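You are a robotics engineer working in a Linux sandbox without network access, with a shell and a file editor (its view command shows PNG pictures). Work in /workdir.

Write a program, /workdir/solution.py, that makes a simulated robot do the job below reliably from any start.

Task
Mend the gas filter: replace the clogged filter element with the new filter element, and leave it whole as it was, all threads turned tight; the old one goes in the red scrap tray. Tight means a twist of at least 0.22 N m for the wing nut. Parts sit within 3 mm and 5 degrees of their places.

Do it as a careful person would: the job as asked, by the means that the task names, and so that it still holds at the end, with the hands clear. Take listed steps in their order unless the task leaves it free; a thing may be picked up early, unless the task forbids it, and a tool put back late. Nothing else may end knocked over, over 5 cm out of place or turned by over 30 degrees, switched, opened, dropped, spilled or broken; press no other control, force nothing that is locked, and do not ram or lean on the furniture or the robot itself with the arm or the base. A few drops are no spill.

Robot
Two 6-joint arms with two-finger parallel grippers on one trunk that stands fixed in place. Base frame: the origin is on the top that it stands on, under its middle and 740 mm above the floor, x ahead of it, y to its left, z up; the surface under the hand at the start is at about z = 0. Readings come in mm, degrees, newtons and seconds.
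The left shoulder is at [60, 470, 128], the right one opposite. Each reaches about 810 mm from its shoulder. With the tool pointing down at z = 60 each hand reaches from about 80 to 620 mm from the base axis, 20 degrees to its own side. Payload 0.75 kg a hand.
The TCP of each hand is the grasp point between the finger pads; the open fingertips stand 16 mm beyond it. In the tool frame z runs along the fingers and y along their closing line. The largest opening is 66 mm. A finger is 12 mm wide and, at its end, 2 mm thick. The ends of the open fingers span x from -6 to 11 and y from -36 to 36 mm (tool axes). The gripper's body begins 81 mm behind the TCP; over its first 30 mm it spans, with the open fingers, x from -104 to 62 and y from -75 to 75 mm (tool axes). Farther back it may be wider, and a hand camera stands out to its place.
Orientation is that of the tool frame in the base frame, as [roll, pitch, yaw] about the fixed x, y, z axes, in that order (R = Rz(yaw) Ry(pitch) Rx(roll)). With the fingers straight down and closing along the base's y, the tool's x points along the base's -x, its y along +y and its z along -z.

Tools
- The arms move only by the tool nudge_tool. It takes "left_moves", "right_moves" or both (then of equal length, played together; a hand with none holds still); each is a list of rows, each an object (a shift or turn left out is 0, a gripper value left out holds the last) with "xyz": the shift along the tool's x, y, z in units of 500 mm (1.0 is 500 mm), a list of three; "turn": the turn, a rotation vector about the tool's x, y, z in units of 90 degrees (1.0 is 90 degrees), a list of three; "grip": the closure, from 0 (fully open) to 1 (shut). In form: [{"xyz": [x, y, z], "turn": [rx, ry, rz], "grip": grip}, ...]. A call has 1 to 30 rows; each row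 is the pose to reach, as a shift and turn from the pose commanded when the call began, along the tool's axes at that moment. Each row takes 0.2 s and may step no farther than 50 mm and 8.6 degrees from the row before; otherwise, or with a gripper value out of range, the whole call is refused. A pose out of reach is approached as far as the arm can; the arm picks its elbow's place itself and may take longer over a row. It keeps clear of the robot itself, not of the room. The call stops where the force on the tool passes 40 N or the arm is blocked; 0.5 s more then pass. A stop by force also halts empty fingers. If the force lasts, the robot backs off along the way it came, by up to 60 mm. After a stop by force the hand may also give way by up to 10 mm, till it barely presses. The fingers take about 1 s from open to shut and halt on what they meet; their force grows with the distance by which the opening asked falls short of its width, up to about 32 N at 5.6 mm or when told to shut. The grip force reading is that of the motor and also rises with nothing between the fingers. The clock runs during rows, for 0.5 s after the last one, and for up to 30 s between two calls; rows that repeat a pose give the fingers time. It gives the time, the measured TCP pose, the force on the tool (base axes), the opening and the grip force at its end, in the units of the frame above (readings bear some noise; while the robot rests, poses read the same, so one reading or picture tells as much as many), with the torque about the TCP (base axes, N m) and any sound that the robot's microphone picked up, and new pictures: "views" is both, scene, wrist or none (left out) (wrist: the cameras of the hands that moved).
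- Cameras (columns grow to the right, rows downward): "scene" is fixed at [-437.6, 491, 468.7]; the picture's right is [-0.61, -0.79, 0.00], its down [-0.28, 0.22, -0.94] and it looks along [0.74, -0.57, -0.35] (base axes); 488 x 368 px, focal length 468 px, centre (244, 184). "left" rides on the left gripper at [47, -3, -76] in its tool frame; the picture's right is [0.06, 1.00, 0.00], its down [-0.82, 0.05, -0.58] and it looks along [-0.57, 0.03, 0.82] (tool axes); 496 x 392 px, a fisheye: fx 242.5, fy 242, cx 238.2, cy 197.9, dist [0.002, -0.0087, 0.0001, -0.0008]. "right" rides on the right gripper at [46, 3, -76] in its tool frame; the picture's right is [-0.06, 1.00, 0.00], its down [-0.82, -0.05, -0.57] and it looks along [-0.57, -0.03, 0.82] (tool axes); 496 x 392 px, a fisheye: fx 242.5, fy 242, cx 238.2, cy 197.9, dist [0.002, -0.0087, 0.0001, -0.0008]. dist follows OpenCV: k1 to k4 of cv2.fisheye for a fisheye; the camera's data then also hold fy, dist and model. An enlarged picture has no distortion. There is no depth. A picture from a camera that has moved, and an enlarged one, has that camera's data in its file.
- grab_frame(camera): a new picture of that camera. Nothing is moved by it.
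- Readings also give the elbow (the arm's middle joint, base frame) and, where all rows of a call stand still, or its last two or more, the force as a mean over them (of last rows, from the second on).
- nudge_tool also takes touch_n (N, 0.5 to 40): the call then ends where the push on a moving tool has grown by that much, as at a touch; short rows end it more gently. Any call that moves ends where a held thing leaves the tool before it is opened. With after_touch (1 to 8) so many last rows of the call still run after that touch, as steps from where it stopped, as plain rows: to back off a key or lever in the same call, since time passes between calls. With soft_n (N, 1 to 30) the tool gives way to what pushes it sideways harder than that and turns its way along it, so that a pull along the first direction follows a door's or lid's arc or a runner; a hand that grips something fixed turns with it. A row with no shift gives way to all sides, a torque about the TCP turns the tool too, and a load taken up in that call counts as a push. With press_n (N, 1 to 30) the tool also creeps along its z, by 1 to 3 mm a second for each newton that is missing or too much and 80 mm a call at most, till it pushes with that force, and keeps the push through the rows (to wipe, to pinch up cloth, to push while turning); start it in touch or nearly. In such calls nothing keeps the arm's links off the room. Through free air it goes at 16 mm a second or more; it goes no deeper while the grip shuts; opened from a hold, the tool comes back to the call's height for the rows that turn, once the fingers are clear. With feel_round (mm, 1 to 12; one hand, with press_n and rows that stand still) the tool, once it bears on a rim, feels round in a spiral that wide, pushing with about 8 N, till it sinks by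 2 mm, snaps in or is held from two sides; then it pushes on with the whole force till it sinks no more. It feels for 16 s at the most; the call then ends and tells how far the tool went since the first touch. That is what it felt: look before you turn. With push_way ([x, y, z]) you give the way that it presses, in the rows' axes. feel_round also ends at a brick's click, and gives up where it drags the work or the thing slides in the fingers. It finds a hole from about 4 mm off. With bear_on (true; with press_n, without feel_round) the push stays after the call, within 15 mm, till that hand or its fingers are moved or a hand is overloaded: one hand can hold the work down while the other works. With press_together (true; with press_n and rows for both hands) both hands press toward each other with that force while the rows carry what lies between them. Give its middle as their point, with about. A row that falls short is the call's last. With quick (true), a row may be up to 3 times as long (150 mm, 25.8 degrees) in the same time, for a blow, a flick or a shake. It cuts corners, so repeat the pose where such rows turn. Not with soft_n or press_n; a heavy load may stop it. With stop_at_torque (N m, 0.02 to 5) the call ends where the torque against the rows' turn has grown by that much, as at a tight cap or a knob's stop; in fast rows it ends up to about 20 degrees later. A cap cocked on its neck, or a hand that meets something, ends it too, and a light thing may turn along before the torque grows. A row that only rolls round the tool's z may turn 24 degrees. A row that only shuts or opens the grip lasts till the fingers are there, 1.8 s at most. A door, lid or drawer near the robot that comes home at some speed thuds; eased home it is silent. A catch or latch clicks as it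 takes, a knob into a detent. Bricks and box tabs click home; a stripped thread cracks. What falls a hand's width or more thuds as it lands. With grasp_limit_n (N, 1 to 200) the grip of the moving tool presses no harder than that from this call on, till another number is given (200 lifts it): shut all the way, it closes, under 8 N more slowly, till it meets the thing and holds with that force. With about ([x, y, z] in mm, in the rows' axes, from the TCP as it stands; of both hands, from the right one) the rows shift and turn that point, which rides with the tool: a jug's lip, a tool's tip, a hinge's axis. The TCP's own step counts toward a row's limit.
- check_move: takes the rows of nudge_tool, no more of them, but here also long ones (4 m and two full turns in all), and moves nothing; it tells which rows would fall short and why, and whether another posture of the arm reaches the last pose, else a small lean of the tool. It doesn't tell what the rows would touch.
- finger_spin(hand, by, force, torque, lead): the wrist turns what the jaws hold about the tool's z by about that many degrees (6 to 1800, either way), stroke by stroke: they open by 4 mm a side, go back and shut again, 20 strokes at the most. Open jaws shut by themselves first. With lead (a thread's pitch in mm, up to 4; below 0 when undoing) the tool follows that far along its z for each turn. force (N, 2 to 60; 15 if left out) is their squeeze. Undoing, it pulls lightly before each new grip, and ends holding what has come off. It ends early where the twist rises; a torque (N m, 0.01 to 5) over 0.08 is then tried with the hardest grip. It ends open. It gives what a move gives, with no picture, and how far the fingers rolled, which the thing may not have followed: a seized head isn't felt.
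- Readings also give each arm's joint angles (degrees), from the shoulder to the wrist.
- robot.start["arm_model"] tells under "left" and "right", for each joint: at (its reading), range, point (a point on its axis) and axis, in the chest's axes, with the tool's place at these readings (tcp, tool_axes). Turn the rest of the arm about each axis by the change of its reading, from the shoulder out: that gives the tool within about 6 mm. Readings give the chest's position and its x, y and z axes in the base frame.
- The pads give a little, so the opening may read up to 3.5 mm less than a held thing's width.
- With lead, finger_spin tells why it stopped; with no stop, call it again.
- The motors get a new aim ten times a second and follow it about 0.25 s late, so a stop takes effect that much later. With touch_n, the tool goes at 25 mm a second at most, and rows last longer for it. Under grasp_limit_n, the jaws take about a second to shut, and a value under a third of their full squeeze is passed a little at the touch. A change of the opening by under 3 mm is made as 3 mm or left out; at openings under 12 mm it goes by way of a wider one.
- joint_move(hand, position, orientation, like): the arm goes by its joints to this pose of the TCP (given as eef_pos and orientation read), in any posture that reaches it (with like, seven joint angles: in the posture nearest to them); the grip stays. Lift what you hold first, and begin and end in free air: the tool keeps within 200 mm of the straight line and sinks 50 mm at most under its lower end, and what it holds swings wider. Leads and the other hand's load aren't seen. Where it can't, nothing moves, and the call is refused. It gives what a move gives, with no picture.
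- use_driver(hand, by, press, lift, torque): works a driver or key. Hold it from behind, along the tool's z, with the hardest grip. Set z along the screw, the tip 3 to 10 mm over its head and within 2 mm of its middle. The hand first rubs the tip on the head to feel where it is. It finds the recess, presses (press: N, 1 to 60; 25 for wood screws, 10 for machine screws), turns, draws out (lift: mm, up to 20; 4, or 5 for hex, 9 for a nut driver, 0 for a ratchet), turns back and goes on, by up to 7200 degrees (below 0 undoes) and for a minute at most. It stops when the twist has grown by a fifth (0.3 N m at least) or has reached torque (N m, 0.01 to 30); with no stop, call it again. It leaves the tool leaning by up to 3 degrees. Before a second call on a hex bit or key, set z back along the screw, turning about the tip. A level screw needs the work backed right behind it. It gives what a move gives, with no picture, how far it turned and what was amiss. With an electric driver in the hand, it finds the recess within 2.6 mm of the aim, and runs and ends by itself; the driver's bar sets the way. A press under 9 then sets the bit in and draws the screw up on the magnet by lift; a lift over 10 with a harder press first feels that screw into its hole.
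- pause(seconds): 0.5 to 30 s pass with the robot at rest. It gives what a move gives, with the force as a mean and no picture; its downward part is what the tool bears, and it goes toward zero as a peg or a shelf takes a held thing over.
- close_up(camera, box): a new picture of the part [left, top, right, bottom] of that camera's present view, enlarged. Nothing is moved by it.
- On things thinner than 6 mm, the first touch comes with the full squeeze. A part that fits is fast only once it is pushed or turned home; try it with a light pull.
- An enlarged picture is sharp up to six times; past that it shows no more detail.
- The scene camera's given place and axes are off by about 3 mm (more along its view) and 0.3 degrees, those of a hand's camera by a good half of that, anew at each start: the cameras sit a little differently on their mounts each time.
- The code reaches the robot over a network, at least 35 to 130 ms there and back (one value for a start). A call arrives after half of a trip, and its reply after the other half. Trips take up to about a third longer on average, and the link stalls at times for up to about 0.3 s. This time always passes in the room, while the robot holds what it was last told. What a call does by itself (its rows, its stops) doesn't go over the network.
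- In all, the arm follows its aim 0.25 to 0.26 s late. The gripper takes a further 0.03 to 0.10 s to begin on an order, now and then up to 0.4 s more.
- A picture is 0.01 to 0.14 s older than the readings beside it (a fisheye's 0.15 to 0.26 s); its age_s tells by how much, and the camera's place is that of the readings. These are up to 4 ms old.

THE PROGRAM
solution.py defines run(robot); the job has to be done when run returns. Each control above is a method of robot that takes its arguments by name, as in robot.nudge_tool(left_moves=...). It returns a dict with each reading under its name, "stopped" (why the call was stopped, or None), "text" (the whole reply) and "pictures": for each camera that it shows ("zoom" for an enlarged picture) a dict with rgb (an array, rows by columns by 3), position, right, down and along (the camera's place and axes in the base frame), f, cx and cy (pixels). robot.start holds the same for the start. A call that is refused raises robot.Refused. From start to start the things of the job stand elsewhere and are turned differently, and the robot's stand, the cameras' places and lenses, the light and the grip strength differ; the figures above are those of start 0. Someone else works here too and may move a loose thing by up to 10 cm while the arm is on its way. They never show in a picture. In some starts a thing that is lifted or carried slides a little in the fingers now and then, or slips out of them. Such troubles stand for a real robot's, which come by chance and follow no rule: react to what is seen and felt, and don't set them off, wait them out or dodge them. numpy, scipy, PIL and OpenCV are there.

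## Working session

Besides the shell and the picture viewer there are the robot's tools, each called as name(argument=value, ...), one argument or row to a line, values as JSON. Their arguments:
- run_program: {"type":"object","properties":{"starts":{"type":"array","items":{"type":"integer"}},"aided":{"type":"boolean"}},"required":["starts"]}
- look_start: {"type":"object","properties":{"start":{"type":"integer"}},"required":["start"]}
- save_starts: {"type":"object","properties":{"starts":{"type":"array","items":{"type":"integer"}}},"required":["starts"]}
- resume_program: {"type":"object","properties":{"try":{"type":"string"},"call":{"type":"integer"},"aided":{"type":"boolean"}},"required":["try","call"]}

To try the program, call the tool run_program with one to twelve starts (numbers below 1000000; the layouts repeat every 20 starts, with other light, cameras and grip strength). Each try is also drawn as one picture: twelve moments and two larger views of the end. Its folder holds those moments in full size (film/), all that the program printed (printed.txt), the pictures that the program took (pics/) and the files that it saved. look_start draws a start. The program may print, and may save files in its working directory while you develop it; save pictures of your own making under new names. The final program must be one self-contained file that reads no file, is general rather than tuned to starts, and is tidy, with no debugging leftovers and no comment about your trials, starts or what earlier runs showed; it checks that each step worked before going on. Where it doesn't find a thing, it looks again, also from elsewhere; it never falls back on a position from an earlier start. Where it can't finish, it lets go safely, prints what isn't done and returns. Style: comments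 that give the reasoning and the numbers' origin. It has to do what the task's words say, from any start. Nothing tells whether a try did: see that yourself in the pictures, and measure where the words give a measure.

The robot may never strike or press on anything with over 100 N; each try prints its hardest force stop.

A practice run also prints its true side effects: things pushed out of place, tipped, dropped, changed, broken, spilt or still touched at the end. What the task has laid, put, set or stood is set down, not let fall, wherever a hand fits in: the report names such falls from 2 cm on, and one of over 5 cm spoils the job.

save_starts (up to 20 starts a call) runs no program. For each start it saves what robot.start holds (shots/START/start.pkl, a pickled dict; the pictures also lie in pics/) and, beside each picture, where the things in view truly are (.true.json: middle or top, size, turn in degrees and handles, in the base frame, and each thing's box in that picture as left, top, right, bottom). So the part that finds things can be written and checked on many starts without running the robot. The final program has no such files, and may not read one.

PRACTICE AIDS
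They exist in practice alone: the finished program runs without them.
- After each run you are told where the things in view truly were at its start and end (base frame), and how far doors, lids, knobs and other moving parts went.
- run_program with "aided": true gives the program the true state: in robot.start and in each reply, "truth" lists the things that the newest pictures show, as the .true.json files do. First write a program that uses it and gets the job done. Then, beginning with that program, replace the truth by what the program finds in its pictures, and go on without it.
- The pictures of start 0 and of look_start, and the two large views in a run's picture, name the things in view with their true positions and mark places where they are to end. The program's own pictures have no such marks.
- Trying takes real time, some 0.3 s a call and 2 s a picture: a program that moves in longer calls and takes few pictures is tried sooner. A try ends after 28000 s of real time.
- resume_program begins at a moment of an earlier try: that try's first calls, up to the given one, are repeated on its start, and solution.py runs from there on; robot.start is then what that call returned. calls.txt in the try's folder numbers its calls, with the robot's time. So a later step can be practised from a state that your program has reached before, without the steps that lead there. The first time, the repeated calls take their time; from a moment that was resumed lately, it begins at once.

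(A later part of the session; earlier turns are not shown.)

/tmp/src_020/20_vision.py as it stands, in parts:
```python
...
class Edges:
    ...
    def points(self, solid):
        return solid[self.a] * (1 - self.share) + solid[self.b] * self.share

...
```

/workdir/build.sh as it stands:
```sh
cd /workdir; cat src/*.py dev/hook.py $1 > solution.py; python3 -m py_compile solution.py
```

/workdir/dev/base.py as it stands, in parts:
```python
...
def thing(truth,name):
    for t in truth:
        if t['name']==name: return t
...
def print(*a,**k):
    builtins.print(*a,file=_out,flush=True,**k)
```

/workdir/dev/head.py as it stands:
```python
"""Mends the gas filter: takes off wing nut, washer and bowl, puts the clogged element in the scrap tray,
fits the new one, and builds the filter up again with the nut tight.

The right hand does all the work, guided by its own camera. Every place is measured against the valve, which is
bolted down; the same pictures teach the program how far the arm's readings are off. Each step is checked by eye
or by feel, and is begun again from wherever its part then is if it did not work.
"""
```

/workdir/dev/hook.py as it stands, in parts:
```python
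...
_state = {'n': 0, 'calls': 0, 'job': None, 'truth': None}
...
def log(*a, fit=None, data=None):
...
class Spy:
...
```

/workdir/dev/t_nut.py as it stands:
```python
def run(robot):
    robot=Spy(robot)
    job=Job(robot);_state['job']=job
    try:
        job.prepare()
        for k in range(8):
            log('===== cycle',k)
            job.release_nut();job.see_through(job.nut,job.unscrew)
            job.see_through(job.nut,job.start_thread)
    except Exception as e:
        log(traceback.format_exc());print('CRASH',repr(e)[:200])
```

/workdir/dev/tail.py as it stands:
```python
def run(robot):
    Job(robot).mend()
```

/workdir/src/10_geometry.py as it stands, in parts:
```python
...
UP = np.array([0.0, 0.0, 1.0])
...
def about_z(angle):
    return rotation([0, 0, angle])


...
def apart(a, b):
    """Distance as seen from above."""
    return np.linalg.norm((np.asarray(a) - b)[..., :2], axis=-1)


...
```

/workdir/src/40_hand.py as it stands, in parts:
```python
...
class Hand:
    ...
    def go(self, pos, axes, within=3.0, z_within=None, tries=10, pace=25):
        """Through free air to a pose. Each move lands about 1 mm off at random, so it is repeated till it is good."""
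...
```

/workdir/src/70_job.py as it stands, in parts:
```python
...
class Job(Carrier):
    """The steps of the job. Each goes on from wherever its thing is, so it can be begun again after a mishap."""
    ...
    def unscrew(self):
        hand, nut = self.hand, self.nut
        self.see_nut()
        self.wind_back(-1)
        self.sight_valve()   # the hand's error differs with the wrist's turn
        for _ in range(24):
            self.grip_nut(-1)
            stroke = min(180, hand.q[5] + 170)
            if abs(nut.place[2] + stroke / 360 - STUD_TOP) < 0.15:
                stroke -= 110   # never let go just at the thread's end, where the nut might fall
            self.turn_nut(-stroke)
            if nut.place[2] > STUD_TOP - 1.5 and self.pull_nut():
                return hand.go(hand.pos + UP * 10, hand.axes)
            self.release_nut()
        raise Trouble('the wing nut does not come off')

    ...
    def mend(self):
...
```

run_program(
  starts=[194,173,185,190],
  aided=true,
)

```text
start 194: the program ran to its end; ended at 780 s after 618 calls; force stops 0; side effects: none; picture: runs/039_start194/film.png
truly, at the start (base frame, mm): new filter element middle [227.0, -148.0, 16.0], turned -49.0 degrees; filter bowl middle [270.0, 40.0, 77.0], turned -90.0 degrees; red fibre washer middle [270.0, 40.0, 101.0], turned -90.0 degrees; wing nut middle [270.0, 40.0, 112.0], turned -90.0 degrees; scrap top [139.0, 223.0, 4.0], turned -122.0 degrees; washer stand middle [330.0, -200.0, 13.0], turned -90.0 degrees; red scrap tray middle [139.0, 223.0, 15.0], turned -122.0 degrees; leaflet middle [568.0, 138.0, 133.0], turned -73.0 degrees
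truly, at the end (base frame, mm): new filter element middle [227.0, -148.0, 16.0], turned -49.0 degrees; filter bowl middle [270.0, 40.0, 77.0], turned -90.0 degrees; red fibre washer middle [270.0, 40.0, 102.0], turned -90.0 degrees; wing nut middle [316.0, 66.0, 10.0], turned -121.0 degrees; scrap top [139.0, 223.0, 4.0], turned -122.0 degrees; red scrap tray middle [139.0, 223.0, 15.0], turned -122.0 degrees; washer stand middle [330.0, -200.0, 13.0], turned -90.0 degrees; leaflet middle [568.0, 138.0, 133.0], turned -73.0 degrees
CRASH Trouble('the wing nut is not on the stud')

start 173: the program ran to its end; ended at 657 s after 450 calls; force stops 0; side effects: fv nut is still touched; picture: runs/039_start173/film.png
truly, at the start (base frame, mm): new filter element middle [366.0, -23.0, 16.0], turned -163.0 degrees; filter bowl middle [270.0, -60.0, 77.0], turned -90.0 degrees; red fibre washer middle [270.0, -60.0, 101.0], turned -90.0 degrees; wing nut middle [270.0, -60.0, 112.0], turned -90.0 degrees; scrap top [212.0, 194.0, 4.0], turned -123.0 degrees; red scrap tray middle [212.0, 194.0, 15.0], turned -123.0 degrees; leaflet middle [538.0, -78.0, 133.0], turned -92.0 degrees; washer stand middle [330.0, -300.0, 13.0], turned -90.0 degrees
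truly, at the end (base frame, mm): new filter element middle [366.0, -23.0, 16.0], turned -163.0 degrees; filter bowl middle [270.0, -60.0, 77.0], turned -90.0 degrees; red fibre washer middle [270.0, -60.0, 102.0], turned -90.0 degrees; wing nut middle [270.0, -60.0, 118.0], turned -103.0 degrees; scrap top [212.0, 194.0, 4.0], turned -123.0 degrees; leaflet middle [538.0, -78.0, 133.0], turned -92.0 degrees; washer stand middle [330.0, -300.0, 13.0], turned -90.0 degrees; red scrap tray middle [212.0, 194.0, 15.0], turned -123.0 degrees

start 185: the program ran to its end; ended at 700 s after 466 calls; force stops 0; side effects: fv nut is still touched; picture: runs/039_start185/film.png
truly, at the start (base frame, mm): new filter element middle [89.0, -261.0, 16.0], turned 122.0 degrees; filter bowl middle [220.0, -60.0, 77.0], turned -90.0 degrees; red fibre washer middle [220.0, -60.0, 101.0], turned -90.0 degrees; wing nut middle [220.0, -60.0, 112.0], turned -90.0 degrees; scrap top [121.0, 240.0, 4.0], turned -107.0 degrees; leaflet middle [470.0, 65.0, 133.0], turned -96.0 degrees; washer stand middle [280.0, -300.0, 13.0], turned -90.0 degrees; red scrap tray middle [121.0, 240.0, 15.0], turned -107.0 degrees
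truly, at the end (base frame, mm): new filter element middle [89.0, -261.0, 16.0], turned 122.0 degrees; filter bowl middle [220.0, -60.0, 77.0], turned -90.0 degrees; red fibre washer middle [220.0, -60.0, 102.0], turned -90.0 degrees; wing nut middle [220.0, -60.0, 118.0], turned -98.0 degrees; scrap top [121.0, 240.0, 4.0], turned -107.0 degrees; washer stand middle [280.0, -300.0, 13.0], turned -90.0 degrees; leaflet middle [470.0, 65.0, 133.0], turned -96.0 degrees; red scrap tray middle [121.0, 240.0, 15.0], turned -107.0 degrees; pipe tee middle [611.0, 500.0, 24.0], turned -65.0 degrees

start 190: the program ran to its end; ended at 663 s after 462 calls; force stops 0; side effects: fv nut is still touched; picture: runs/039_start190/film.png
truly, at the start (base frame, mm): new filter element middle [186.0, -286.0, 16.0], turned -115.0 degrees; filter bowl middle [270.0, -160.0, 77.0], turned -90.0 degrees; red fibre washer middle [270.0, -160.0, 101.0], turned -90.0 degrees; wing nut middle [270.0, -160.0, 112.0], turned -90.0 degrees; scrap top [157.0, 88.0, 4.0], turned -117.0 degrees; washer stand middle [330.0, -400.0, 13.0], turned -90.0 degrees
truly, at the end (base frame, mm): new filter element middle [186.0, -286.0, 16.0], turned -115.0 degrees; filter bowl middle [270.0, -160.0, 77.0], turned -90.0 degrees; red fibre washer middle [270.0, -160.0, 102.0], turned -90.0 degrees; wing nut middle [270.0, -160.0, 118.0], turned -109.0 degrees; scrap top [157.0, 88.0, 4.0], turned -117.0 degrees; leaflet middle [493.0, -44.0, 133.0], turned -100.0 degrees; washer stand middle [330.0, -400.0, 13.0], turned -90.0 degrees; red scrap tray middle [157.0, 88.0, 15.0], turned -117.0 degrees
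```

```bash
cd /workdir && grep -h FALSEWASHER runs/038_start*/dbg.txt | awk '{print $NF}' | sort | uniq -c; for s in 194 173 185 190; do echo "== $s"; grep -E "over stud|cycle|MISHAP|pulled" runs/039_start$s/dbg.txt | sed -E 's/^\[[0-9]+\] +//; s/pulled ([-0-9.]+).*/p\1/; s/over stud \[ *([-0-9.]+) +([-0-9.]+) +([-0-9.]+) *\] \[ *[-0-9.]+ +[-0-9.]+ +([-0-9.]+) *\] (None|s|t).*/(z\3 F\4 \5)/; s/None/-/; s/===== cycle/\ncycle/' | tr -d '\r' | awk 'BEGIN{ORS=" "} /^cycle/{printf "\n"} {print}' | cut -c1-250; echo; done; grep -h -m1 -i "touch" runs/039_start194/dbg.txt | cut -c1-400
```

```text
     48 False
== 194
 
cycle 0  p0.1 p0.1 p0.2 p38.1 (z0.46 F7.5 s) (z0.39 F4.1 -) p0.2  
cycle 1  p1.0 p30.3 (z3.12 F2.6 -) (z-0.65 F4.6 -) p0.1  
cycle 2  p1.4 p34.1 (z0.49 F3.9 -) (z0.88 F-4.6 -) p0.1  
cycle 3  p29.9 (z1.65 F2.3 -) (z-0.73 F3.6 s) (z-0.8 F13.5 -) p0.2  
cycle 4  p0.2 p39.3 (z2.17 F2.6 -) (z-0.22 F3. -) p-0.0  
cycle 5  p0.1 p31.5 (z2.56 F2.7 -) (z0.3 F3.4 -) p0.1  
cycle 6  p0.2 p31.3 (z2.69 F2.7 -) (z0.1 F5.6 -) p0.2  
cycle 7  p0.1 p31.2 MISHAP a place is out of reach  MISHAP the wing nut is not on the stud  MISHAP the wing nut is not on the stud  MISHAP the wing nut is not on the stud  MISHAP the wing nut is not on the stud  MISHAP the wing nut is not on the stud

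== 173
 
cycle 0  p0.7 p1.4 p0.2 p14.9 (z3.02 F1.9 -) (z-0.25 F10.9 -) p0.1  
cycle 1  p0.2 p16.3 (z3.65 F0. -) (z0.24 F9.9 -) p0.1  
cycle 2  p0.4 p17.8 (z0.74 F3.9 -) (z-0.02 F8. -) p0.2  
cycle 3  p1.1 p16.6 (z1.18 F3. -) (z0.17 F7.5 -) p0.0  
cycle 4  p0.1 p17.3 (z2.78 F0.2 -) (z0.4 F12.3 -) p0.1  
cycle 5  p0.7 p16.5 (z3.91 F3.7 -) (z-0.11 F10.9 -) p0.1  
cycle 6  p0.2 p16.9 (z0.98 F2.5 -) (z0.1 F7. -) p0.1  
cycle 7  p0.8 p15.2 (z2.54 F0.6 -) (z0.02 F9.4 -) p0.0 

== 185
 
cycle 0  p0.7 p0.1 p0.1 p14.3 (z0.62 F0.4 -) (z-0.03 F2.9 -) p0.0  
cycle 1  p0.1 p13.4 (z1.47 F2.2 -) (z-0.29 F8.1 -) p0.1  
cycle 2  p0.0 p13.6 (z1.64 F2.9 -) (z-0.15 F5.9 -) p0.1  
cycle 3  p-0.0 p14.2 (z2.71 F2.8 -) (z0.24 F8.1 -) p0.0  
cycle 4  p0.1 p14.3 (z2.81 F3.5 -) (z0.17 F8.8 -) p-0.0  
cycle 5  p0.1 p14.5 (z4.12 F2.1 -) (z-0.17 F12.1 -) p0.1  
cycle 6  p0.1 p12.3 (z2.1 F1.1 -) (z0.02 F6.2 -) p0.0  
cycle 7  p0.1 p13.8 (z0.27 F4.6 -) (z0.27 F11.1 -) p-0.0 

== 190
 
cycle 0  p0.1 p0.1 p0.1 p15.5 (z3.24 F2.8 -) (z-1.1 F6. -) p0.1  
cycle 1  p-0.0 p10.4 (z3.07 F3.5 -) (z-0.02 F12.2 -) p-0.0  
cycle 2  p0.1 p11.5 (z3.98 F2.5 -) (z-0.11 F10.8 -) p0.1  
cycle 3  p0.1 p9.4 (z3.66 F3.7 -) (z-2.04 F5.6 -) p-0.0  
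cycle 4  p-0.0 p11.0 (z2.58 F3.4 -) (z-0.2 F14.2 -) p0.0  
cycle 5  p0.0 p10.7 (z3.52 F3.3 -) (z-0.16 F11.3 -) p0.1  
cycle 6  p0.1 p9.3 (z0.04 F3.3 -) (z0.03 F5.6 -) p0.1  
cycle 7  p0.1 p11.2 (z3.96 F0.4 -) (z-0.14 F8.3 -) p0.1 
```

```bash
cd /workdir && n=$(grep -n "out of reach" runs/039_start194/dbg.txt | head -1 | cut -d: -f1); sed -n "$((n-3)),$((n+9))p" runs/039_start194/dbg.txt | cut -c1-170; grep -h -m1 ">> nudge" runs/039_start194/dbg.txt | cut -c1-330
```

```text
[513]   shut on wing nut (high -0.5) pos [279.76  29.59 124.99] rot [ -0.16   0.19 -72.99] F [-1.9 -4.4 -1.3] T [ 0.17 -0.2  -0.04] w 13.0 33.7 q6 139.71 t 701.7 
[514]   rolled pos [277.74  39.02 133.54] rot [  0.22  -0.58 106.55] F [-1.1 -4.2 -1. ] T [ 0.05  0.03 -0.04] w 13.0 32.6 q6 -39.17 t 703.9 
[515]   pulled 31.2 pos [277.55  39.   164.74] rot [  0.17  -0.49 106.88] F [ -4.6 -10.7  -3.5] T [ 0.17 -0.04  0.02] w 13.0 33.4 q6 -39.46 t 706.5 
[515] MISHAP a place is out of reach 
[517]       truth new filter element [227.0, -148.0, 16.0] yaw -49.0 tilt 0 [0.0, 32.0] 
[517]       truth filter bowl [270.0, 40.0, 77.0] yaw -90.0 tilt 0 [54.0, 100.0] 
[517]       truth red fibre washer [270.0, 40.0, 102.0] yaw -90.0 tilt 0 [100.0, 103.0] 
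[517]       truth wing nut [270.0, 42.0, 158.0] yaw -93.0 tilt 1 [149.0, 168.0] 
[517]       truth scrap None yaw -122.0 tilt None None 
[517]       truth washer stand [330.0, -200.0, 13.0] yaw -90.0 tilt 0 [0.0, 25.0] 
[517]       truth red scrap tray [139.0, 223.0, 15.0] yaw -122.0 tilt 0 [0.0, 30.0] 
[517]       truth leaflet [568.0, 138.0, 133.0] yaw -73.0 tilt 0 [0.0, 265.0] 
[518]   recover pos [277.55  39.1  164.84] rot [  0.18  -0.49 106.87] F [ -5.1 -11.4  -4.2] T [ 0.14 -0.11 -0.02] w 13.0 33.1 q6 -39.46 t 707.3 
[179]   >> nudge_tool stopped in row 7 (right hand): the force on the tool changed by as much as was asked; the commanded pose now lies on the row's line, as far along as the tool got ["stopped in row 7 (right hand): the force on the tool changed by as much as was asked; the commanded pose now lies on the row's line, as far alon
```

```bash
cd /workdir && python3 - <<'E'
p='src/70_job.py';s=open(p).read()
s=s.replace("                return hand.go(hand.pos + UP * 10, hand.axes)\n","                return\n")
open(p,'w').write(s)
E
cat > dev/t_lost.py <<'E'
def run(robot):
    robot=Spy(robot)
    job=Job(robot);_state['job']=job
    rng=np.random.default_rng(int(abs(robot.start['right_eef_pos'][0])*1000))
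    old=Job.find;done=set()
    def find(self,thing):
        if thing.name not in done:
            done.add(thing.name);true=thing.place.copy()
            while True:
                p=true+about_z(rng.uniform(0,360))@[rng.uniform(60,100),0,0]
                if 130<apart(p,np.zeros(3)) and apart(p,self.hand.chain.points[0])<(700 if thing is self.tray else 560) and apart(p,self.hand.chain.points[0])>200: break
            thing.place=p;n=_state['calls']
            old(self,thing)
            log('LOST',thing.name,'calls',_state['calls']-n,'err',thing.place-true)
        else: old(self,thing)
    Job.find=find
    try:
        job.mend()
    except Exception as e:
        log(traceback.format_exc());print('CRASH',repr(e)[:200])
E
sh build.sh dev/t_lost.py
```

```text
(no output)
```

run_program(
  starts=[185,194,166,172,160,177],
  aided=true,
)

```text
start 185: the program ran to its end; ended at 826 s after 653 calls; force stops 0; side effects: none; picture: runs/040_start185/film.png
truly, at the start (base frame, mm): new filter element middle [89.0, -261.0, 16.0], turned 122.0 degrees; filter bowl middle [220.0, -60.0, 77.0], turned -90.0 degrees; red fibre washer middle [220.0, -60.0, 101.0], turned -90.0 degrees; wing nut middle [220.0, -60.0, 112.0], turned -90.0 degrees; scrap top [121.0, 240.0, 4.0], turned -107.0 degrees; leaflet middle [470.0, 65.0, 133.0], turned -96.0 degrees; washer stand middle [280.0, -300.0, 13.0], turned -90.0 degrees; red scrap tray middle [121.0, 240.0, 15.0], turned -107.0 degrees
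truly, at the end (base frame, mm): filter bowl middle [220.0, -60.0, 77.0], turned -90.0 degrees; red fibre washer middle [221.0, -60.0, 101.0], turned -94.0 degrees; wing nut middle [220.0, -60.0, 112.0], turned -16.0 degrees; clogged filter element middle [118.0, 237.0, 20.0], turned -178.0 degrees; scrap top [119.0, 234.0, 4.0], turned -105.0 degrees; washer stand middle [280.0, -300.0, 13.0], turned -90.0 degrees; leaflet middle [470.0, 65.0, 133.0], turned -96.0 degrees; red scrap tray middle [119.0, 234.0, 15.0], turned -105.0 degrees; pipe tee middle [611.0, 500.0, 24.0], turned -65.0 degrees
The wing nut is tight, with a twist of about 0.42 N m.
The filter is mended.

start 194: the program ran to its end; ended at 847 s after 744 calls; force stops 0; side effects: none; picture: runs/040_start194/film.png
truly, at the start (base frame, mm): new filter element middle [227.0, -148.0, 16.0], turned -49.0 degrees; filter bowl middle [270.0, 40.0, 77.0], turned -90.0 degrees; red fibre washer middle [270.0, 40.0, 101.0], turned -90.0 degrees; wing nut middle [270.0, 40.0, 112.0], turned -90.0 degrees; scrap top [139.0, 223.0, 4.0], turned -122.0 degrees; washer stand middle [330.0, -200.0, 13.0], turned -90.0 degrees; red scrap tray middle [139.0, 223.0, 15.0], turned -122.0 degrees; leaflet middle [568.0, 138.0, 133.0], turned -73.0 degrees
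truly, at the end (base frame, mm): new filter element middle [270.0, 41.0, 70.0], turned -51.0 degrees; filter bowl middle [270.0, 40.0, 77.0], turned -90.0 degrees; red fibre washer middle [269.0, 40.0, 101.0], turned -83.0 degrees; wing nut middle [270.0, 40.0, 112.0], turned -6.0 degrees; clogged filter element middle [140.0, 213.0, 20.0], turned -58.0 degrees; scrap top [139.0, 222.0, 4.0], turned -122.0 degrees; washer stand middle [328.0, -201.0, 13.0], turned -90.0 degrees; leaflet middle [568.0, 138.0, 133.0], turned -73.0 degrees; red scrap tray middle [139.0, 222.0, 15.0], turned -122.0 degrees
The wing nut is tight, with a twist of about 0.36 N m.
The filter is mended.

start 166: the program ran to its end; ended at 763 s after 620 calls; force stops 0; side effects: none; picture: runs/040_start166/film.png
truly, at the start (base frame, mm): new filter element middle [92.0, -67.0, 16.0], turned 54.0 degrees; filter bowl middle [220.0, -110.0, 77.0], turned -90.0 degrees; red fibre washer middle [220.0, -110.0, 101.0], turned -90.0 degrees; wing nut middle [220.0, -110.0, 112.0], turned -90.0 degrees; scrap top [125.0, 181.0, 4.0], turned -94.0 degrees; washer stand middle [280.0, -350.0, 13.0], turned -90.0 degrees; leaflet middle [483.0, -11.0, 133.0], turned -82.0 degrees; red scrap tray middle [125.0, 181.0, 15.0], turned -94.0 degrees; length of timber middle [610.0, -570.0, 19.0], turned -94.0 degrees
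truly, at the end (base frame, mm): new filter element middle [220.0, -110.0, 70.0], turned 130.0 degrees; filter bowl middle [220.0, -109.0, 77.0], turned -90.0 degrees; red fibre washer middle [220.0, -109.0, 101.0], turned -85.0 degrees; wing nut middle [220.0, -110.0, 112.0], turned -13.0 degrees; clogged filter element middle [123.0, 176.0, 20.0], turned -96.0 degrees; scrap top [125.0, 181.0, 4.0], turned -94.0 degrees; washer stand middle [280.0, -350.0, 13.0], turned -90.0 degrees; leaflet middle [483.0, -11.0, 133.0], turned -82.0 degrees; red scrap tray middle [125.0, 181.0, 15.0], turned -94.0 degrees; pipe tee middle [611.0, 450.0, 24.0], turned -65.0 degrees
The wing nut is tight, with a twist of about 0.37 N m.
The filter is mended.

start 172: the program ran to its end; ended at 783 s after 664 calls; force stops 0; side effects: none; picture: runs/040_start172/film.png
truly, at the start (base frame, mm): new filter element middle [264.0, -180.0, 16.0], turned 39.0 degrees; filter bowl middle [170.0, -160.0, 77.0], turned -90.0 degrees; red fibre washer middle [170.0, -160.0, 101.0], turned -90.0 degrees; wing nut middle [170.0, -160.0, 112.0], turned -90.0 degrees; scrap top [126.0, 131.0, 4.0], turned -76.0 degrees; washer stand middle [230.0, -400.0, 13.0], turned -90.0 degrees; pipe tee middle [561.0, 400.0, 24.0], turned -65.0 degrees; leaflet middle [446.0, -144.0, 133.0], turned -103.0 degrees
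truly, at the end (base frame, mm): new filter element middle [170.0, -160.0, 70.0], turned -70.0 degrees; filter bowl middle [170.0, -160.0, 77.0], turned -91.0 degrees; red fibre washer middle [171.0, -160.0, 101.0], turned -91.0 degrees; wing nut middle [170.0, -160.0, 112.0], turned -7.0 degrees; clogged filter element middle [127.0, 134.0, 20.0], turned -112.0 degrees; scrap top [126.0, 131.0, 4.0], turned -76.0 degrees; washer stand middle [230.0, -400.0, 13.0], turned -90.0 degrees; leaflet middle [446.0, -144.0, 133.0], turned -103.0 degrees; pipe tee middle [561.0, 400.0, 24.0], turned -65.0 degrees; red scrap tray middle [126.0, 131.0, 15.0], turned -76.0 degrees
The wing nut is tight, with a twist of about 0.39 N m.
The filter is mended.

start 160: the program ran to its end; ended at 804 s after 660 calls; force stops 0; side effects: none; picture: runs/040_start160/film.png
truly, at the start (base frame, mm): new filter element middle [367.0, -25.0, 16.0], turned 37.0 degrees; filter bowl middle [270.0, -60.0, 77.0], turned -90.0 degrees; red fibre washer middle [270.0, -60.0, 101.0], turned -90.0 degrees; wing nut middle [270.0, -60.0, 112.0], turned -90.0 degrees; scrap top [159.0, 147.0, 4.0], turned -82.0 degrees; leaflet middle [546.0, 30.0, 133.0], turned -78.0 degrees; washer stand middle [330.0, -300.0, 13.0], turned -90.0 degrees; red scrap tray middle [159.0, 147.0, 15.0], turned -82.0 degrees
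truly, at the end (base frame, mm): new filter element middle [270.0, -60.0, 70.0], turned 18.0 degrees; filter bowl middle [270.0, -59.0, 77.0], turned -90.0 degrees; red fibre washer middle [270.0, -60.0, 101.0], turned -89.0 degrees; wing nut middle [270.0, -60.0, 112.0], turned -17.0 degrees; clogged filter element middle [157.0, 144.0, 20.0], turned -90.0 degrees; scrap top [159.0, 147.0, 4.0], turned -82.0 degrees; washer stand middle [329.0, -301.0, 13.0], turned -90.0 degrees; leaflet middle [546.0, 30.0, 133.0], turned -78.0 degrees; red scrap tray middle [159.0, 147.0, 15.0], turned -82.0 degrees
The wing nut is tight, with a twist of about 0.37 N m.
The filter is mended.

start 177: the program ran to its end; ended at 753 s after 633 calls; force stops 0; side effects: none; picture: runs/040_start177/film.png
truly, at the start (base frame, mm): new filter element middle [107.0, -307.0, 16.0], turned 17.0 degrees; filter bowl middle [270.0, -160.0, 77.0], turned -90.0 degrees; red fibre washer middle [270.0, -160.0, 101.0], turned -90.0 degrees; wing nut middle [270.0, -160.0, 112.0], turned -90.0 degrees; washer stand middle [330.0, -400.0, 13.0], turned -90.0 degrees; pipe tee middle [661.0, 400.0, 24.0], turned -65.0 degrees; leaflet middle [456.0, -126.0, 133.0], turned -87.0 degrees
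truly, at the end (base frame, mm): filter bowl middle [270.0, -160.0, 77.0], turned -90.0 degrees; red fibre washer middle [270.0, -159.0, 101.0], turned -119.0 degrees; wing nut middle [270.0, -160.0, 112.0], turned -24.0 degrees; clogged filter element middle [149.0, 137.0, 20.0], turned -109.0 degrees; scrap top [146.0, 128.0, 4.0], turned -110.0 degrees; leaflet middle [456.0, -126.0, 133.0], turned -87.0 degrees; washer stand middle [330.0, -400.0, 13.0], turned -90.0 degrees; pipe tee middle [661.0, 400.0, 24.0], turned -65.0 degrees
The wing nut is tight, with a twist of about 0.38 N m.
The filter is mended.
```

```bash
cd /workdir && for d in runs/040_start*; do echo -n "$(basename $d | cut -c10-): "; grep -E "LOST|MISHAP" $d/dbg.txt | sed -E 's/^\[[0-9]+\] //; s/LOST //; s/ calls//; s/ err \[ *([-0-9]+)[.0-9]* +([-0-9]+)[.0-9]*.*/ (\1,\2)/' | tr '\n' ';'; echo; done; cp -r src keep/src_v5; python3 dev/final.py
```

```text
160: washer stand 13 (-0,1);scrap tray 11 (-0,-0);new element 12 (-0,0);bowl 33 (-0,0);washer 14 (0,0);wing nut 14 (-0,0);
166: washer stand 13 (-1,2);scrap tray 19 (-0,-0);new element 13 (-0,-0);bowl 13 (0,0);washer 13 (0,0);wing nut 13 (0,0);
172: washer stand 18 (0,2);scrap tray 20 (-0,0);new element 12 (-0,1);bowl 13 (-0,-0);washer 13 (0,1);wing nut 14 (-0,1);
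177: washer stand 17 (1,0);scrap tray 7 (4,5);new element 13 (2,-1);bowl 13 (-0,0);washer 14 (0,0);wing nut 13 (-0,0);
185: washer stand 23 (-1,2);scrap tray 16 (-1,-0);new element 14 (0,-1);bowl 13 (0,-0);washer 14 (-0,0);wing nut 13 (-1,-0);
194: washer stand 15 (-1,-0);scrap tray 17 (0,-0);new element 13 (-0,-0);bowl 13 (1,0);washer 14 (0,0);wing nut 16 (0,0);
1576 lines
```

```bash
cd /workdir && sed -n 1,32p solution.py; echo ...; tail -22 solution.py; echo; grep -n -i -E "log\(|show\(|peek|keep_data|traceback|pickle|open\(|truth|trial|\bstarts?\b [0-9]|earlier|debug|TODO:" solution.py; awk 'length>120' solution.py | wc -l; python3 -m pyflakes solution.py 2>&1 | head; grep -n -A22 "def start_thread" solution.py
```

```text
"""Mends the gas filter: takes off wing nut, washer and bowl, puts the clogged element in the scrap tray,
fits the new one, and builds the filter up again with the nut tight.

The right hand does all the work, guided by its own camera. Every place is measured against the valve, which is
bolted down; the same pictures teach the program how far the arm's readings are off. Each step is checked by eye
or by feel, and is begun again from wherever its part then is if it did not work.
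"""
import copy

import cv2
import numpy as np
from scipy import ndimage
from scipy.spatial.transform import Rotation

# ---------------------------------------------------------------- geometry
# Lengths are in mm and angles in degrees throughout.

DOWN = np.diag([-1.0, 1.0, -1.0])   # tool axes with the fingers straight down, closing along y
UP = np.array([0.0, 0.0, 1.0])


def rotation(vector):
    return Rotation.from_rotvec(np.radians(vector)).as_matrix()


def rotvec(matrix):
    return np.degrees(Rotation.from_matrix(matrix).as_rotvec())


def about_z(angle):
    return rotation([0, 0, angle])

...
                ('take the washer off', washer, lambda: self.take_off(washer)),
                ('take the bowl off', bowl, lambda: self.take_off(bowl)),
                ('put the clogged element in the scrap tray', self.old, self.scrap),
                ('put the new element in', self.new, lambda: self.put_on(self.new)),
                ('put the bowl back', bowl, lambda: self.put_on(bowl)),
                ('put the washer back', washer, lambda: self.put_on(washer)),
                ('screw the wing nut on tight', nut, self.screw_on)]
        try:
            while todo:
                self.see_through(*todo[0][1:])
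                todo.pop(0)
            print('The filter is mended.')
        except (Trouble, self.robot.Refused) as trouble:
            print('Stopped: %s. Not done: %s.' % (trouble, '; '.join(what for what, *_ in todo)))
        try:
            self.withdraw()
        except (Trouble, self.robot.Refused) as trouble:
            print('The hand could not be cleared away: %s.' % trouble)


def run(robot):
    Job(robot).mend()

1563:            while todo:
0
python3.13: No module named pyflakes
1344:    def start_thread(self):
1345-        """Sets the held nut on the stud and gives it its first turns, till a light pull no longer lifts it."""
1346-        hand, nut = self.hand, self.nut
1347-        self.travel(self.stud)
1348-        yaw = hand.q[0] + 130   # the wrist wound back for three quarters of a turn
1349-        self.travel(self.stud, upright(yaw))
1350-        for _ in range(5):
1351-            self.move_to(*self.pose_of_held(at_height(self.stud, STUD_TOP + 8), yaw), within=1.5)
1352-            self.sight_valve()
1353-            self.check_grip()
1354-            pos, axes = self.pose_of_held(at_height(self.stud, STUD_TOP), yaw)
1355-            hand.go(pos + UP * 6, axes, within=0.6, z_within=1.5, pace=4)
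1356-            # The arm's give turns the last 3 mm into a push of about 10 N. Where it overshoots instead,
1357-            # the touch stops it and takes the push off, so that step is made again.
1358-            for height in (2, -2.5, -2.5, -2.5):
1359-                touched = hand.step(pos + UP * height, axes, pace=1, touch_n=18)
1360-                if height < 0 and not touched:
1361-                    break
1362-            nut.place, nut.yaw = at_height(self.stud, STUD_TOP), self.yaw_of_held()
1363-            self.turn_nut(270, pace=16)
1364-            hand.relax()
1365-            if not self.pull_nut():
1366-                return
```

```bash
cd /workdir && grep -n -E "#|\"\"\"" solution.py | sed -n 8,75p | cut -c1-175
```

```text
49:    """How far the fingers are from pointing straight down."""
54:    """The shortest turn that takes the unit vector a to b."""
72:    """Distance as seen from above."""
94:# ---------------------------------------------------------------- pictures
96:TABLE_RGB = np.array([80.0, 120.0, 122.0])   # each picture is scaled till the teal top reads this
98:# Linear colour mixes that fall across an edge; being linear, blur does not shift their steepest point.
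105:    """How well (0 to 1) pixels match one of the named colours. Hues are shares of the brightness,
106:    so that shade does not change them; 'yellow' also takes in brass and wood."""
125:    """A picture, balanced on the table's colour, and the pose of its camera."""
132:        self.centre = np.array([picture['cx'], picture['cy']]) - 0.5   # pixel middles lie on whole numbers here
142:        """The same picture with its camera shifted by change[:3] and turned by change[3:] about pivot."""
159:        """Pixels a mm at that point."""
179:        if self.dist is not None:   # the fisheye's circle ends at about 1 rad from its axis
190:        """How well the picture shows that colour at each of these points in space (0 outside it)."""
195:        """The pixels (column, row) of each connected patch of the mask, the largest first."""
203:    """Where a picture shows the outline of a convex solid, searched within `reach` pixels of where it
204:    is expected. An edge counts only with the right colours on both sides, which rules out hidden stretches."""
218:        steps = np.arange(-2 * (reach + 4), 2 * (reach + 4) + 1) / 2   # half-pixel steps, outward
228:        for _ in range(3):   # the gate may pull the best score off the steepest point: climb to it
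231:        good = seen & (k > 0) & (k < last) & (score.max(1) > 8)   # 8: above the cameras' grain
240:        """Points 4 pixels apart round the silhouette, each as two corners and a share of the way between."""
266:    """Fits the numbers x so that model outlines lie on a picture's edges, from coarse to fine.
267:    scene(x) lists (view, solid, colour inside, colour outside, cue); x is held to its start within sigma."""
283:                width = max(0.6, 0.6 * reach / (round_ + 1))   # edges much farther off are something else's
288:        # An edge is hit within 1.2 pixels or, from close by, within the 0.3 mm that the shapes are good to.
296:    """The parts of a shape, put at that pose, as Fit takes them."""
300:# ---------------------------------------------------------------- the things
301:# Each shape lists convex solids with the colours inside and outside their outline and the cue of that edge.
302:# Sizes are measured from enlarged pictures, to about 0.2 mm.
304:# The fixed valve: origin on the table under the stud, y toward the green coil.
305:VALVE = [(box(-50, 50, -75, 125, 0, 4.4), 'grey dark', 'teal', '-teal'),                        # plate
306:         (cylinder(6.3, 79.9, 85.1, 0, 72.3, n=6), 'yellow', 'green', 'red'),                   # coil's nut
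307:         (cylinder(28.8, 45, 60.5), 'yellow', 'grey dark teal', 'yellow'),                      # cup
308:         (box(-19.5, 19.5, -30.7, 97.5, 20.8, 45.8), 'yellow', 'grey dark teal', 'yellow'),     # body
309:         (rounded_box(-16.9, 16.9, 55.6, 89.2, 46, 79.5, 3.4), 'green', 'grey dark', 'green')]  # coil
310:VALVE += [(cylinder(6.35, 4.4, 6.2, x, y, n=24), 'yellow', 'grey dark', 'yellow')               # bolts' washers
313:CUP_FLOOR, BOWL_TOP, NUT_SEAT, STUD_TOP = 54, 100, 103, 109   # heights over the table
314:PEG_FOOT, PEG_TOP = 21, 25                                      # the same on the washer's stand
316:TIP = 16     # the fingertips stand this far beyond the TCP
317:PAD_X = 3.5  # and their middle lies this far along the tool's x
321:    """The wedge-shaped ends of both fingers, in the tool frame: 10 mm wide and 1.6 thick at the tip."""
328:    """How a thing looks and is held, and where it was last seen. Its origin is the middle of its foot.
331:    seat: the height of its foot in the whole filter; entry: that height when its hole meets the stud."""
337:        self.tilt = 0.0    # after a fall: its turn about its own y, through its middle
339:        self.grip = None   # while it is held: its origin and axes in the tool frame
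342:        """Its origin and axes."""
348:    """Its top shows a yellow ring between two black rims."""
355:    """It is dark all over, so only its silhouette is used."""
362:    """Its steel sides mirror the table, so only the faces that look upward are used. The wings lie along x."""
371:    """From afar its hole blurs away; the wide rings tell it from a corner of the red tray."""
378:    """Its side mirrors the table too: the rim of its flat roof and the hole in its boss are used."""
393:# ---------------------------------------------------------------- one arm
396:    """A step did not work."""
400:    """The six turning joints of an arm, from robot.start['arm_model']."""
401:    USED = [0, 1, 3, 4, 5, 6]   # the third of the seven readings is a joint that this arm lacks
412:        """The TCP, the tool's axes, and their change per degree of each joint."""
422:        """The joints for that pose, from q on; None where it is out of reach."""
431:            q[2] = max(q[2], 14)   # the elbow is straight at 11 degrees, and must not be bent the wrong way
436:    """Moves one hand to true poses. The readings are off by up to 12 degrees and 15 mm, but mostly by fixed
437:    offsets of the joints, which are learnt from the hand camera's pictures of the valve (see `learn`)."""
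439:    # What is learnt, and how large it may be: six joint offsets, a shift of the arm, one of the tool,
440:    # and the sag of shoulder and elbow with the reach.
442:    PLAY = np.array([0.05, 0.04, 0.04, 0.06, 0.06, 0.2])   # what is left over, degrees a joint
447:        # Friction leaves each joint behind its command by up to `band`; `slack` is by how much just now.
450:        self.goal = self.pos   # where it was last sent
455:    # ---- readings
468:        """The joints read to 0.1 degree, nearly 1 mm at the hand; the pose reads finer, so take them from it."""
475:        """The true TCP and axes at these joint readings, and their change with each learnt error."""
```

```bash
cd /workdir && cp solution.py keep/final_v5.py && md5sum solution.py
```

```text
244758bccdb50becef45440a74c39c72  solution.py
```

run_program(
  starts=[300,301,302,303,304,305,306,307,308,309],
)

```text
start 300: the program ran to its end; ended at 757 s after 579 calls; force stops 0; side effects: none; picture: runs/041_start300/film.png
truly, at the start (base frame, mm): new filter element middle [367.0, -25.0, 16.0], turned 37.0 degrees; filter bowl middle [270.0, -60.0, 77.0], turned -90.0 degrees; red fibre washer middle [270.0, -60.0, 101.0], turned -90.0 degrees; wing nut middle [270.0, -60.0, 112.0], turned -90.0 degrees; scrap top [159.0, 147.0, 4.0], turned -82.0 degrees; washer stand middle [330.0, -300.0, 13.0], turned -90.0 degrees; leaflet middle [546.0, 30.0, 133.0], turned -78.0 degrees; red scrap tray middle [159.0, 147.0, 15.0], turned -82.0 degrees
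truly, at the end (base frame, mm): new filter element middle [270.0, -60.0, 70.0], turned 18.0 degrees; filter bowl middle [269.0, -60.0, 77.0], turned -91.0 degrees; red fibre washer middle [270.0, -60.0, 101.0], turned -92.0 degrees; wing nut middle [270.0, -60.0, 112.0], turned -15.0 degrees; clogged filter element middle [159.0, 145.0, 20.0], turned -69.0 degrees; scrap top [159.0, 147.0, 4.0], turned -82.0 degrees; washer stand middle [328.0, -299.0, 13.0], turned -90.0 degrees; leaflet middle [546.0, 30.0, 133.0], turned -78.0 degrees; red scrap tray middle [159.0, 147.0, 15.0], turned -82.0 degrees
The wing nut is tight, with a twist of about 0.38 N m.
The filter is mended.

start 301: the program ran to its end; ended at 718 s after 564 calls; force stops 0; side effects: none; picture: runs/041_start301/film.png
truly, at the start (base frame, mm): new filter element middle [173.0, -227.0, 16.0], turned -140.0 degrees; filter bowl middle [170.0, -60.0, 77.0], turned -90.0 degrees; red fibre washer middle [170.0, -60.0, 101.0], turned -90.0 degrees; wing nut middle [170.0, -60.0, 112.0], turned -90.0 degrees; scrap top [102.0, 165.0, 4.0], turned -111.0 degrees; leaflet middle [421.0, -52.0, 133.0], turned -88.0 degrees; washer stand middle [230.0, -300.0, 13.0], turned -90.0 degrees; red scrap tray middle [102.0, 165.0, 15.0], turned -111.0 degrees
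truly, at the end (base frame, mm): new filter element middle [171.0, -60.0, 70.0], turned -142.0 degrees; filter bowl middle [170.0, -60.0, 77.0], turned -24.0 degrees; red fibre washer middle [170.0, -60.0, 101.0], turned -91.0 degrees; wing nut middle [170.0, -60.0, 112.0], turned -1.0 degrees; clogged filter element middle [102.0, 168.0, 20.0], turned -162.0 degrees; scrap top [102.0, 164.0, 4.0], turned -111.0 degrees; washer stand middle [230.0, -300.0, 13.0], turned -90.0 degrees; leaflet middle [421.0, -52.0, 133.0], turned -88.0 degrees; red scrap tray middle [102.0, 164.0, 15.0], turned -111.0 degrees
The wing nut is tight, with a twist of about 0.39 N m.
The filter is mended.

start 302: the program ran to its end; ended at 711 s after 575 calls; force stops 0; side effects: none; picture: runs/041_start302/film.png
truly, at the start (base frame, mm): new filter element middle [169.0, -346.0, 16.0], turned 70.0 degrees; filter bowl middle [220.0, -160.0, 77.0], turned -90.0 degrees; red fibre washer middle [220.0, -160.0, 101.0], turned -90.0 degrees; wing nut middle [220.0, -160.0, 112.0], turned -90.0 degrees; scrap top [194.0, 79.0, 4.0], turned -115.0 degrees; washer stand middle [280.0, -400.0, 13.0], turned -90.0 degrees; pipe tee middle [610.0, 400.0, 24.0], turned -65.0 degrees; leaflet middle [511.0, -67.0, 133.0], turned -71.0 degrees
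truly, at the end (base frame, mm): new filter element middle [220.0, -159.0, 70.0], turned 24.0 degrees; filter bowl middle [220.0, -159.0, 77.0], turned -90.0 degrees; red fibre washer middle [220.0, -159.0, 101.0], turned -85.0 degrees; wing nut middle [220.0, -160.0, 112.0], turned -15.0 degrees; clogged filter element middle [197.0, 83.0, 20.0], turned -90.0 degrees; scrap top [194.0, 79.0, 4.0], turned -115.0 degrees; washer stand middle [279.0, -400.0, 13.0], turned -90.0 degrees; pipe tee middle [610.0, 400.0, 24.0], turned -65.0 degrees; leaflet middle [511.0, -67.0, 133.0], turned -71.0 degrees; red scrap tray middle [194.0, 79.0, 15.0], turned -115.0 degrees
The wing nut is tight, with a twist of about 0.37 N m.
The filter is mended.

start 303: the program ran to its end; ended at 737 s after 595 calls; force stops 0; side effects: none; picture: runs/041_start303/film.png
truly, at the start (base frame, mm): new filter element middle [308.0, -163.0, 16.0], turned -82.0 degrees; filter bowl middle [270.0, -60.0, 77.0], turned -90.0 degrees; red fibre washer middle [270.0, -60.0, 101.0], turned -90.0 degrees; wing nut middle [270.0, -60.0, 112.0], turned -90.0 degrees; scrap top [316.0, 162.0, 4.0], turned -79.0 degrees; red scrap tray middle [316.0, 162.0, 15.0], turned -79.0 degrees; washer stand middle [330.0, -300.0, 13.0], turned -90.0 degrees; leaflet middle [538.0, 60.0, 133.0], turned -79.0 degrees
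truly, at the end (base frame, mm): new filter element middle [270.0, -60.0, 70.0], turned -38.0 degrees; filter bowl middle [270.0, -59.0, 77.0], turned -90.0 degrees; red fibre washer middle [270.0, -59.0, 101.0], turned -91.0 degrees; wing nut middle [270.0, -60.0, 112.0], turned -14.0 degrees; clogged filter element middle [317.0, 168.0, 20.0], turned -35.0 degrees; scrap top [316.0, 162.0, 4.0], turned -79.0 degrees; washer stand middle [330.0, -300.0, 13.0], turned -90.0 degrees; leaflet middle [538.0, 60.0, 133.0], turned -79.0 degrees; red scrap tray middle [316.0, 162.0, 15.0], turned -79.0 degrees
The wing nut is tight, with a twist of about 0.37 N m.
The filter is mended.

start 304: the program ran to its end; ended at 698 s after 537 calls; force stops 0; side effects: none; picture: runs/041_start304/film.png
truly, at the start (base frame, mm): new filter element middle [158.0, -249.0, 16.0], turned 173.0 degrees; filter bowl middle [170.0, -110.0, 77.0], turned -90.0 degrees; red fibre washer middle [170.0, -110.0, 101.0], turned -90.0 degrees; wing nut middle [170.0, -110.0, 112.0], turned -90.0 degrees; washer stand middle [230.0, -350.0, 13.0], turned -90.0 degrees; pipe tee middle [560.0, 450.0, 24.0], turned -65.0 degrees; leaflet middle [361.0, 20.0, 133.0], turned -95.0 degrees; length of timber middle [560.0, -570.0, 19.0], turned -94.0 degrees
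truly, at the end (base frame, mm): filter bowl middle [170.0, -109.0, 77.0], turned -90.0 degrees; red fibre washer middle [170.0, -109.0, 101.0], turned -93.0 degrees; wing nut middle [170.0, -110.0, 112.0], turned -4.0 degrees; clogged filter element middle [111.0, 172.0, 20.0], turned -64.0 degrees; scrap top [108.0, 181.0, 4.0], turned -55.0 degrees; pipe tee middle [560.0, 450.0, 24.0], turned -65.0 degrees; washer stand middle [231.0, -350.0, 13.0], turned -90.0 degrees; leaflet middle [361.0, 20.0, 133.0], turned -95.0 degrees; red scrap tray middle [108.0, 181.0, 15.0], turned -55.0 degrees
The wing nut is tight, with a twist of about 0.40 N m.
The filter is mended.

start 305: the program ran to its end; ended at 711 s after 588 calls; force stops 0; side effects: none; picture: runs/041_start305/film.png
truly, at the start (base frame, mm): new filter element middle [89.0, -261.0, 16.0], turned 122.0 degrees; filter bowl middle [220.0, -60.0, 77.0], turned -90.0 degrees; red fibre washer middle [220.0, -60.0, 101.0], turned -90.0 degrees; wing nut middle [220.0, -60.0, 112.0], turned -90.0 degrees; scrap top [121.0, 240.0, 4.0], turned -107.0 degrees; leaflet middle [470.0, 65.0, 133.0], turned -96.0 degrees; washer stand middle [280.0, -300.0, 13.0], turned -90.0 degrees; red scrap tray middle [121.0, 240.0, 15.0], turned -107.0 degrees; length of timber middle [610.0, -520.0, 19.0], turned -94.0 degrees
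truly, at the end (base frame, mm): filter bowl middle [220.0, -60.0, 77.0], turned -45.0 degrees; red fibre washer middle [220.0, -60.0, 101.0], turned -86.0 degrees; wing nut middle [220.0, -60.0, 112.0], turned -12.0 degrees; clogged filter element middle [118.0, 238.0, 20.0], turned 173.0 degrees; scrap top [119.0, 236.0, 4.0], turned -106.0 degrees; washer stand middle [280.0, -299.0, 13.0], turned -90.0 degrees; leaflet middle [470.0, 65.0, 133.0], turned -96.0 degrees; red scrap tray middle [119.0, 236.0, 15.0], turned -106.0 degrees; pipe tee middle [611.0, 500.0, 24.0], turned -65.0 degrees
The wing nut is tight, with a twist of about 0.38 N m.
The filter is mended.

start 306: the program ran to its end; ended at 672 s after 539 calls; force stops 0; side effects: none; picture: runs/041_start306/film.png
truly, at the start (base frame, mm): new filter element middle [92.0, -67.0, 16.0], turned 54.0 degrees; filter bowl middle [220.0, -110.0, 77.0], turned -90.0 degrees; red fibre washer middle [220.0, -110.0, 101.0], turned -90.0 degrees; wing nut middle [220.0, -110.0, 112.0], turned -90.0 degrees; scrap top [125.0, 181.0, 4.0], turned -94.0 degrees; leaflet middle [483.0, -11.0, 133.0], turned -82.0 degrees; washer stand middle [280.0, -350.0, 13.0], turned -90.0 degrees; red scrap tray middle [125.0, 181.0, 15.0], turned -94.0 degrees
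truly, at the end (base frame, mm): new filter element middle [220.0, -110.0, 70.0], turned 130.0 degrees; filter bowl middle [221.0, -110.0, 77.0], turned -90.0 degrees; red fibre washer middle [221.0, -110.0, 101.0], turned -91.0 degrees; wing nut middle [220.0, -110.0, 112.0], turned -15.0 degrees; clogged filter element middle [124.0, 175.0, 20.0], turned -110.0 degrees; scrap top [125.0, 181.0, 4.0], turned -94.0 degrees; washer stand middle [280.0, -350.0, 13.0], turned -90.0 degrees; leaflet middle [483.0, -11.0, 133.0], turned -82.0 degrees; red scrap tray middle [125.0, 181.0, 15.0], turned -94.0 degrees; pipe tee middle [611.0, 450.0, 24.0], turned -65.0 degrees
The wing nut is tight, with a twist of about 0.37 N m.
The filter is mended.

start 307: the program ran to its end; ended at 723 s after 567 calls; force stops 0; side effects: none; picture: runs/041_start307/film.png
truly, at the start (base frame, mm): new filter element middle [180.0, -336.0, 16.0], turned 58.0 degrees; filter bowl middle [170.0, -160.0, 77.0], turned -90.0 degrees; red fibre washer middle [170.0, -160.0, 101.0], turned -90.0 degrees; wing nut middle [170.0, -160.0, 112.0], turned -90.0 degrees; scrap top [170.0, 98.0, 4.0], turned -94.0 degrees; washer stand middle [230.0, -400.0, 13.0], turned -90.0 degrees; pipe tee middle [560.0, 400.0, 24.0], turned -65.0 degrees; leaflet middle [417.0, -75.0, 133.0], turned -83.0 degrees
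truly, at the end (base frame, mm): filter bowl middle [170.0, -160.0, 77.0], turned -90.0 degrees; red fibre washer middle [170.0, -159.0, 101.0], turned 22.0 degrees; wing nut middle [170.0, -160.0, 112.0], turned -6.0 degrees; clogged filter element middle [171.0, 110.0, 20.0], turned 91.0 degrees; scrap top [170.0, 98.0, 4.0], turned -94.0 degrees; washer stand middle [230.0, -402.0, 13.0], turned -90.0 degrees; pipe tee middle [560.0, 400.0, 24.0], turned -65.0 degrees; leaflet middle [417.0, -75.0, 133.0], turned -83.0 degrees; red scrap tray middle [170.0, 98.0, 15.0], turned -94.0 degrees
The wing nut is tight, with a twist of about 0.39 N m.
The filter is mended.

start 308: the program ran to its end; ended at 743 s after 567 calls; force stops 0; side effects: none; picture: runs/041_start308/film.png
truly, at the start (base frame, mm): new filter element middle [323.0, -218.0, 16.0], turned -21.0 degrees; filter bowl middle [270.0, -60.0, 77.0], turned -90.0 degrees; red fibre washer middle [270.0, -60.0, 101.0], turned -90.0 degrees; wing nut middle [270.0, -60.0, 112.0], turned -90.0 degrees; scrap top [155.0, 174.0, 4.0], turned -106.0 degrees; washer stand middle [330.0, -300.0, 13.0], turned -90.0 degrees; red scrap tray middle [155.0, 174.0, 15.0], turned -106.0 degrees; leaflet middle [570.0, -78.0, 133.0], turned -77.0 degrees
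truly, at the end (base frame, mm): new filter element middle [269.0, -60.0, 70.0], turned -21.0 degrees; filter bowl middle [271.0, -60.0, 77.0], turned -91.0 degrees; red fibre washer middle [271.0, -60.0, 101.0], turned -90.0 degrees; wing nut middle [270.0, -60.0, 112.0], turned -15.0 degrees; clogged filter element middle [156.0, 167.0, 20.0], turned -87.0 degrees; scrap top [155.0, 173.0, 4.0], turned -106.0 degrees; washer stand middle [328.0, -300.0, 13.0], turned -90.0 degrees; leaflet middle [570.0, -78.0, 133.0], turned -77.0 degrees; red scrap tray middle [155.0, 173.0, 15.0], turned -106.0 degrees
The wing nut is tight, with a twist of about 0.38 N m.
The filter is mended.

start 309: the program ran to its end; ended at 666 s after 542 calls; force stops 0; side effects: none; picture: runs/041_start309/film.png
truly, at the start (base frame, mm): new filter element middle [41.0, -159.0, 16.0], turned -29.0 degrees; filter bowl middle [220.0, -110.0, 77.0], turned -90.0 degrees; red fibre washer middle [220.0, -110.0, 101.0], turned -90.0 degrees; wing nut middle [220.0, -110.0, 112.0], turned -90.0 degrees; scrap top [197.0, 136.0, 4.0], turned -56.0 degrees; washer stand middle [280.0, -350.0, 13.0], turned -90.0 degrees; red scrap tray middle [197.0, 136.0, 15.0], turned -56.0 degrees; leaflet middle [500.0, -103.0, 133.0], turned -107.0 degrees; length of timber middle [610.0, -570.0, 19.0], turned -94.0 degrees
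truly, at the end (base frame, mm): new filter element middle [220.0, -109.0, 70.0], turned -27.0 degrees; filter bowl middle [219.0, -110.0, 77.0], turned -90.0 degrees; red fibre washer middle [219.0, -110.0, 101.0], turned -112.0 degrees; wing nut middle [220.0, -110.0, 112.0], turned -14.0 degrees; clogged filter element middle [195.0, 138.0, 20.0], turned -108.0 degrees; scrap top [197.0, 136.0, 4.0], turned -56.0 degrees; washer stand middle [279.0, -349.0, 13.0], turned -90.0 degrees; leaflet middle [500.0, -103.0, 133.0], turned -107.0 degrees; red scrap tray middle [197.0, 136.0, 15.0], turned -56.0 degrees; pipe tee middle [611.0, 450.0, 24.0], turned -65.0 degrees
The wing nut is tight, with a twist of about 0.38 N m.
The filter is mended.
```

```bash
cd /workdir && md5sum solution.py && ls runs/041_start305/film | tr '\n' ' '
```

```text
244758bccdb50becef45440a74c39c72  solution.py
00_0s.png 01_38s.png 02_66s.png 03_102s.png 04_130s.png 05_181s.png 06_228s.png 07_316s.png 08_392s.png 09_541s.png 10_637s.png 11_711s.png 
```

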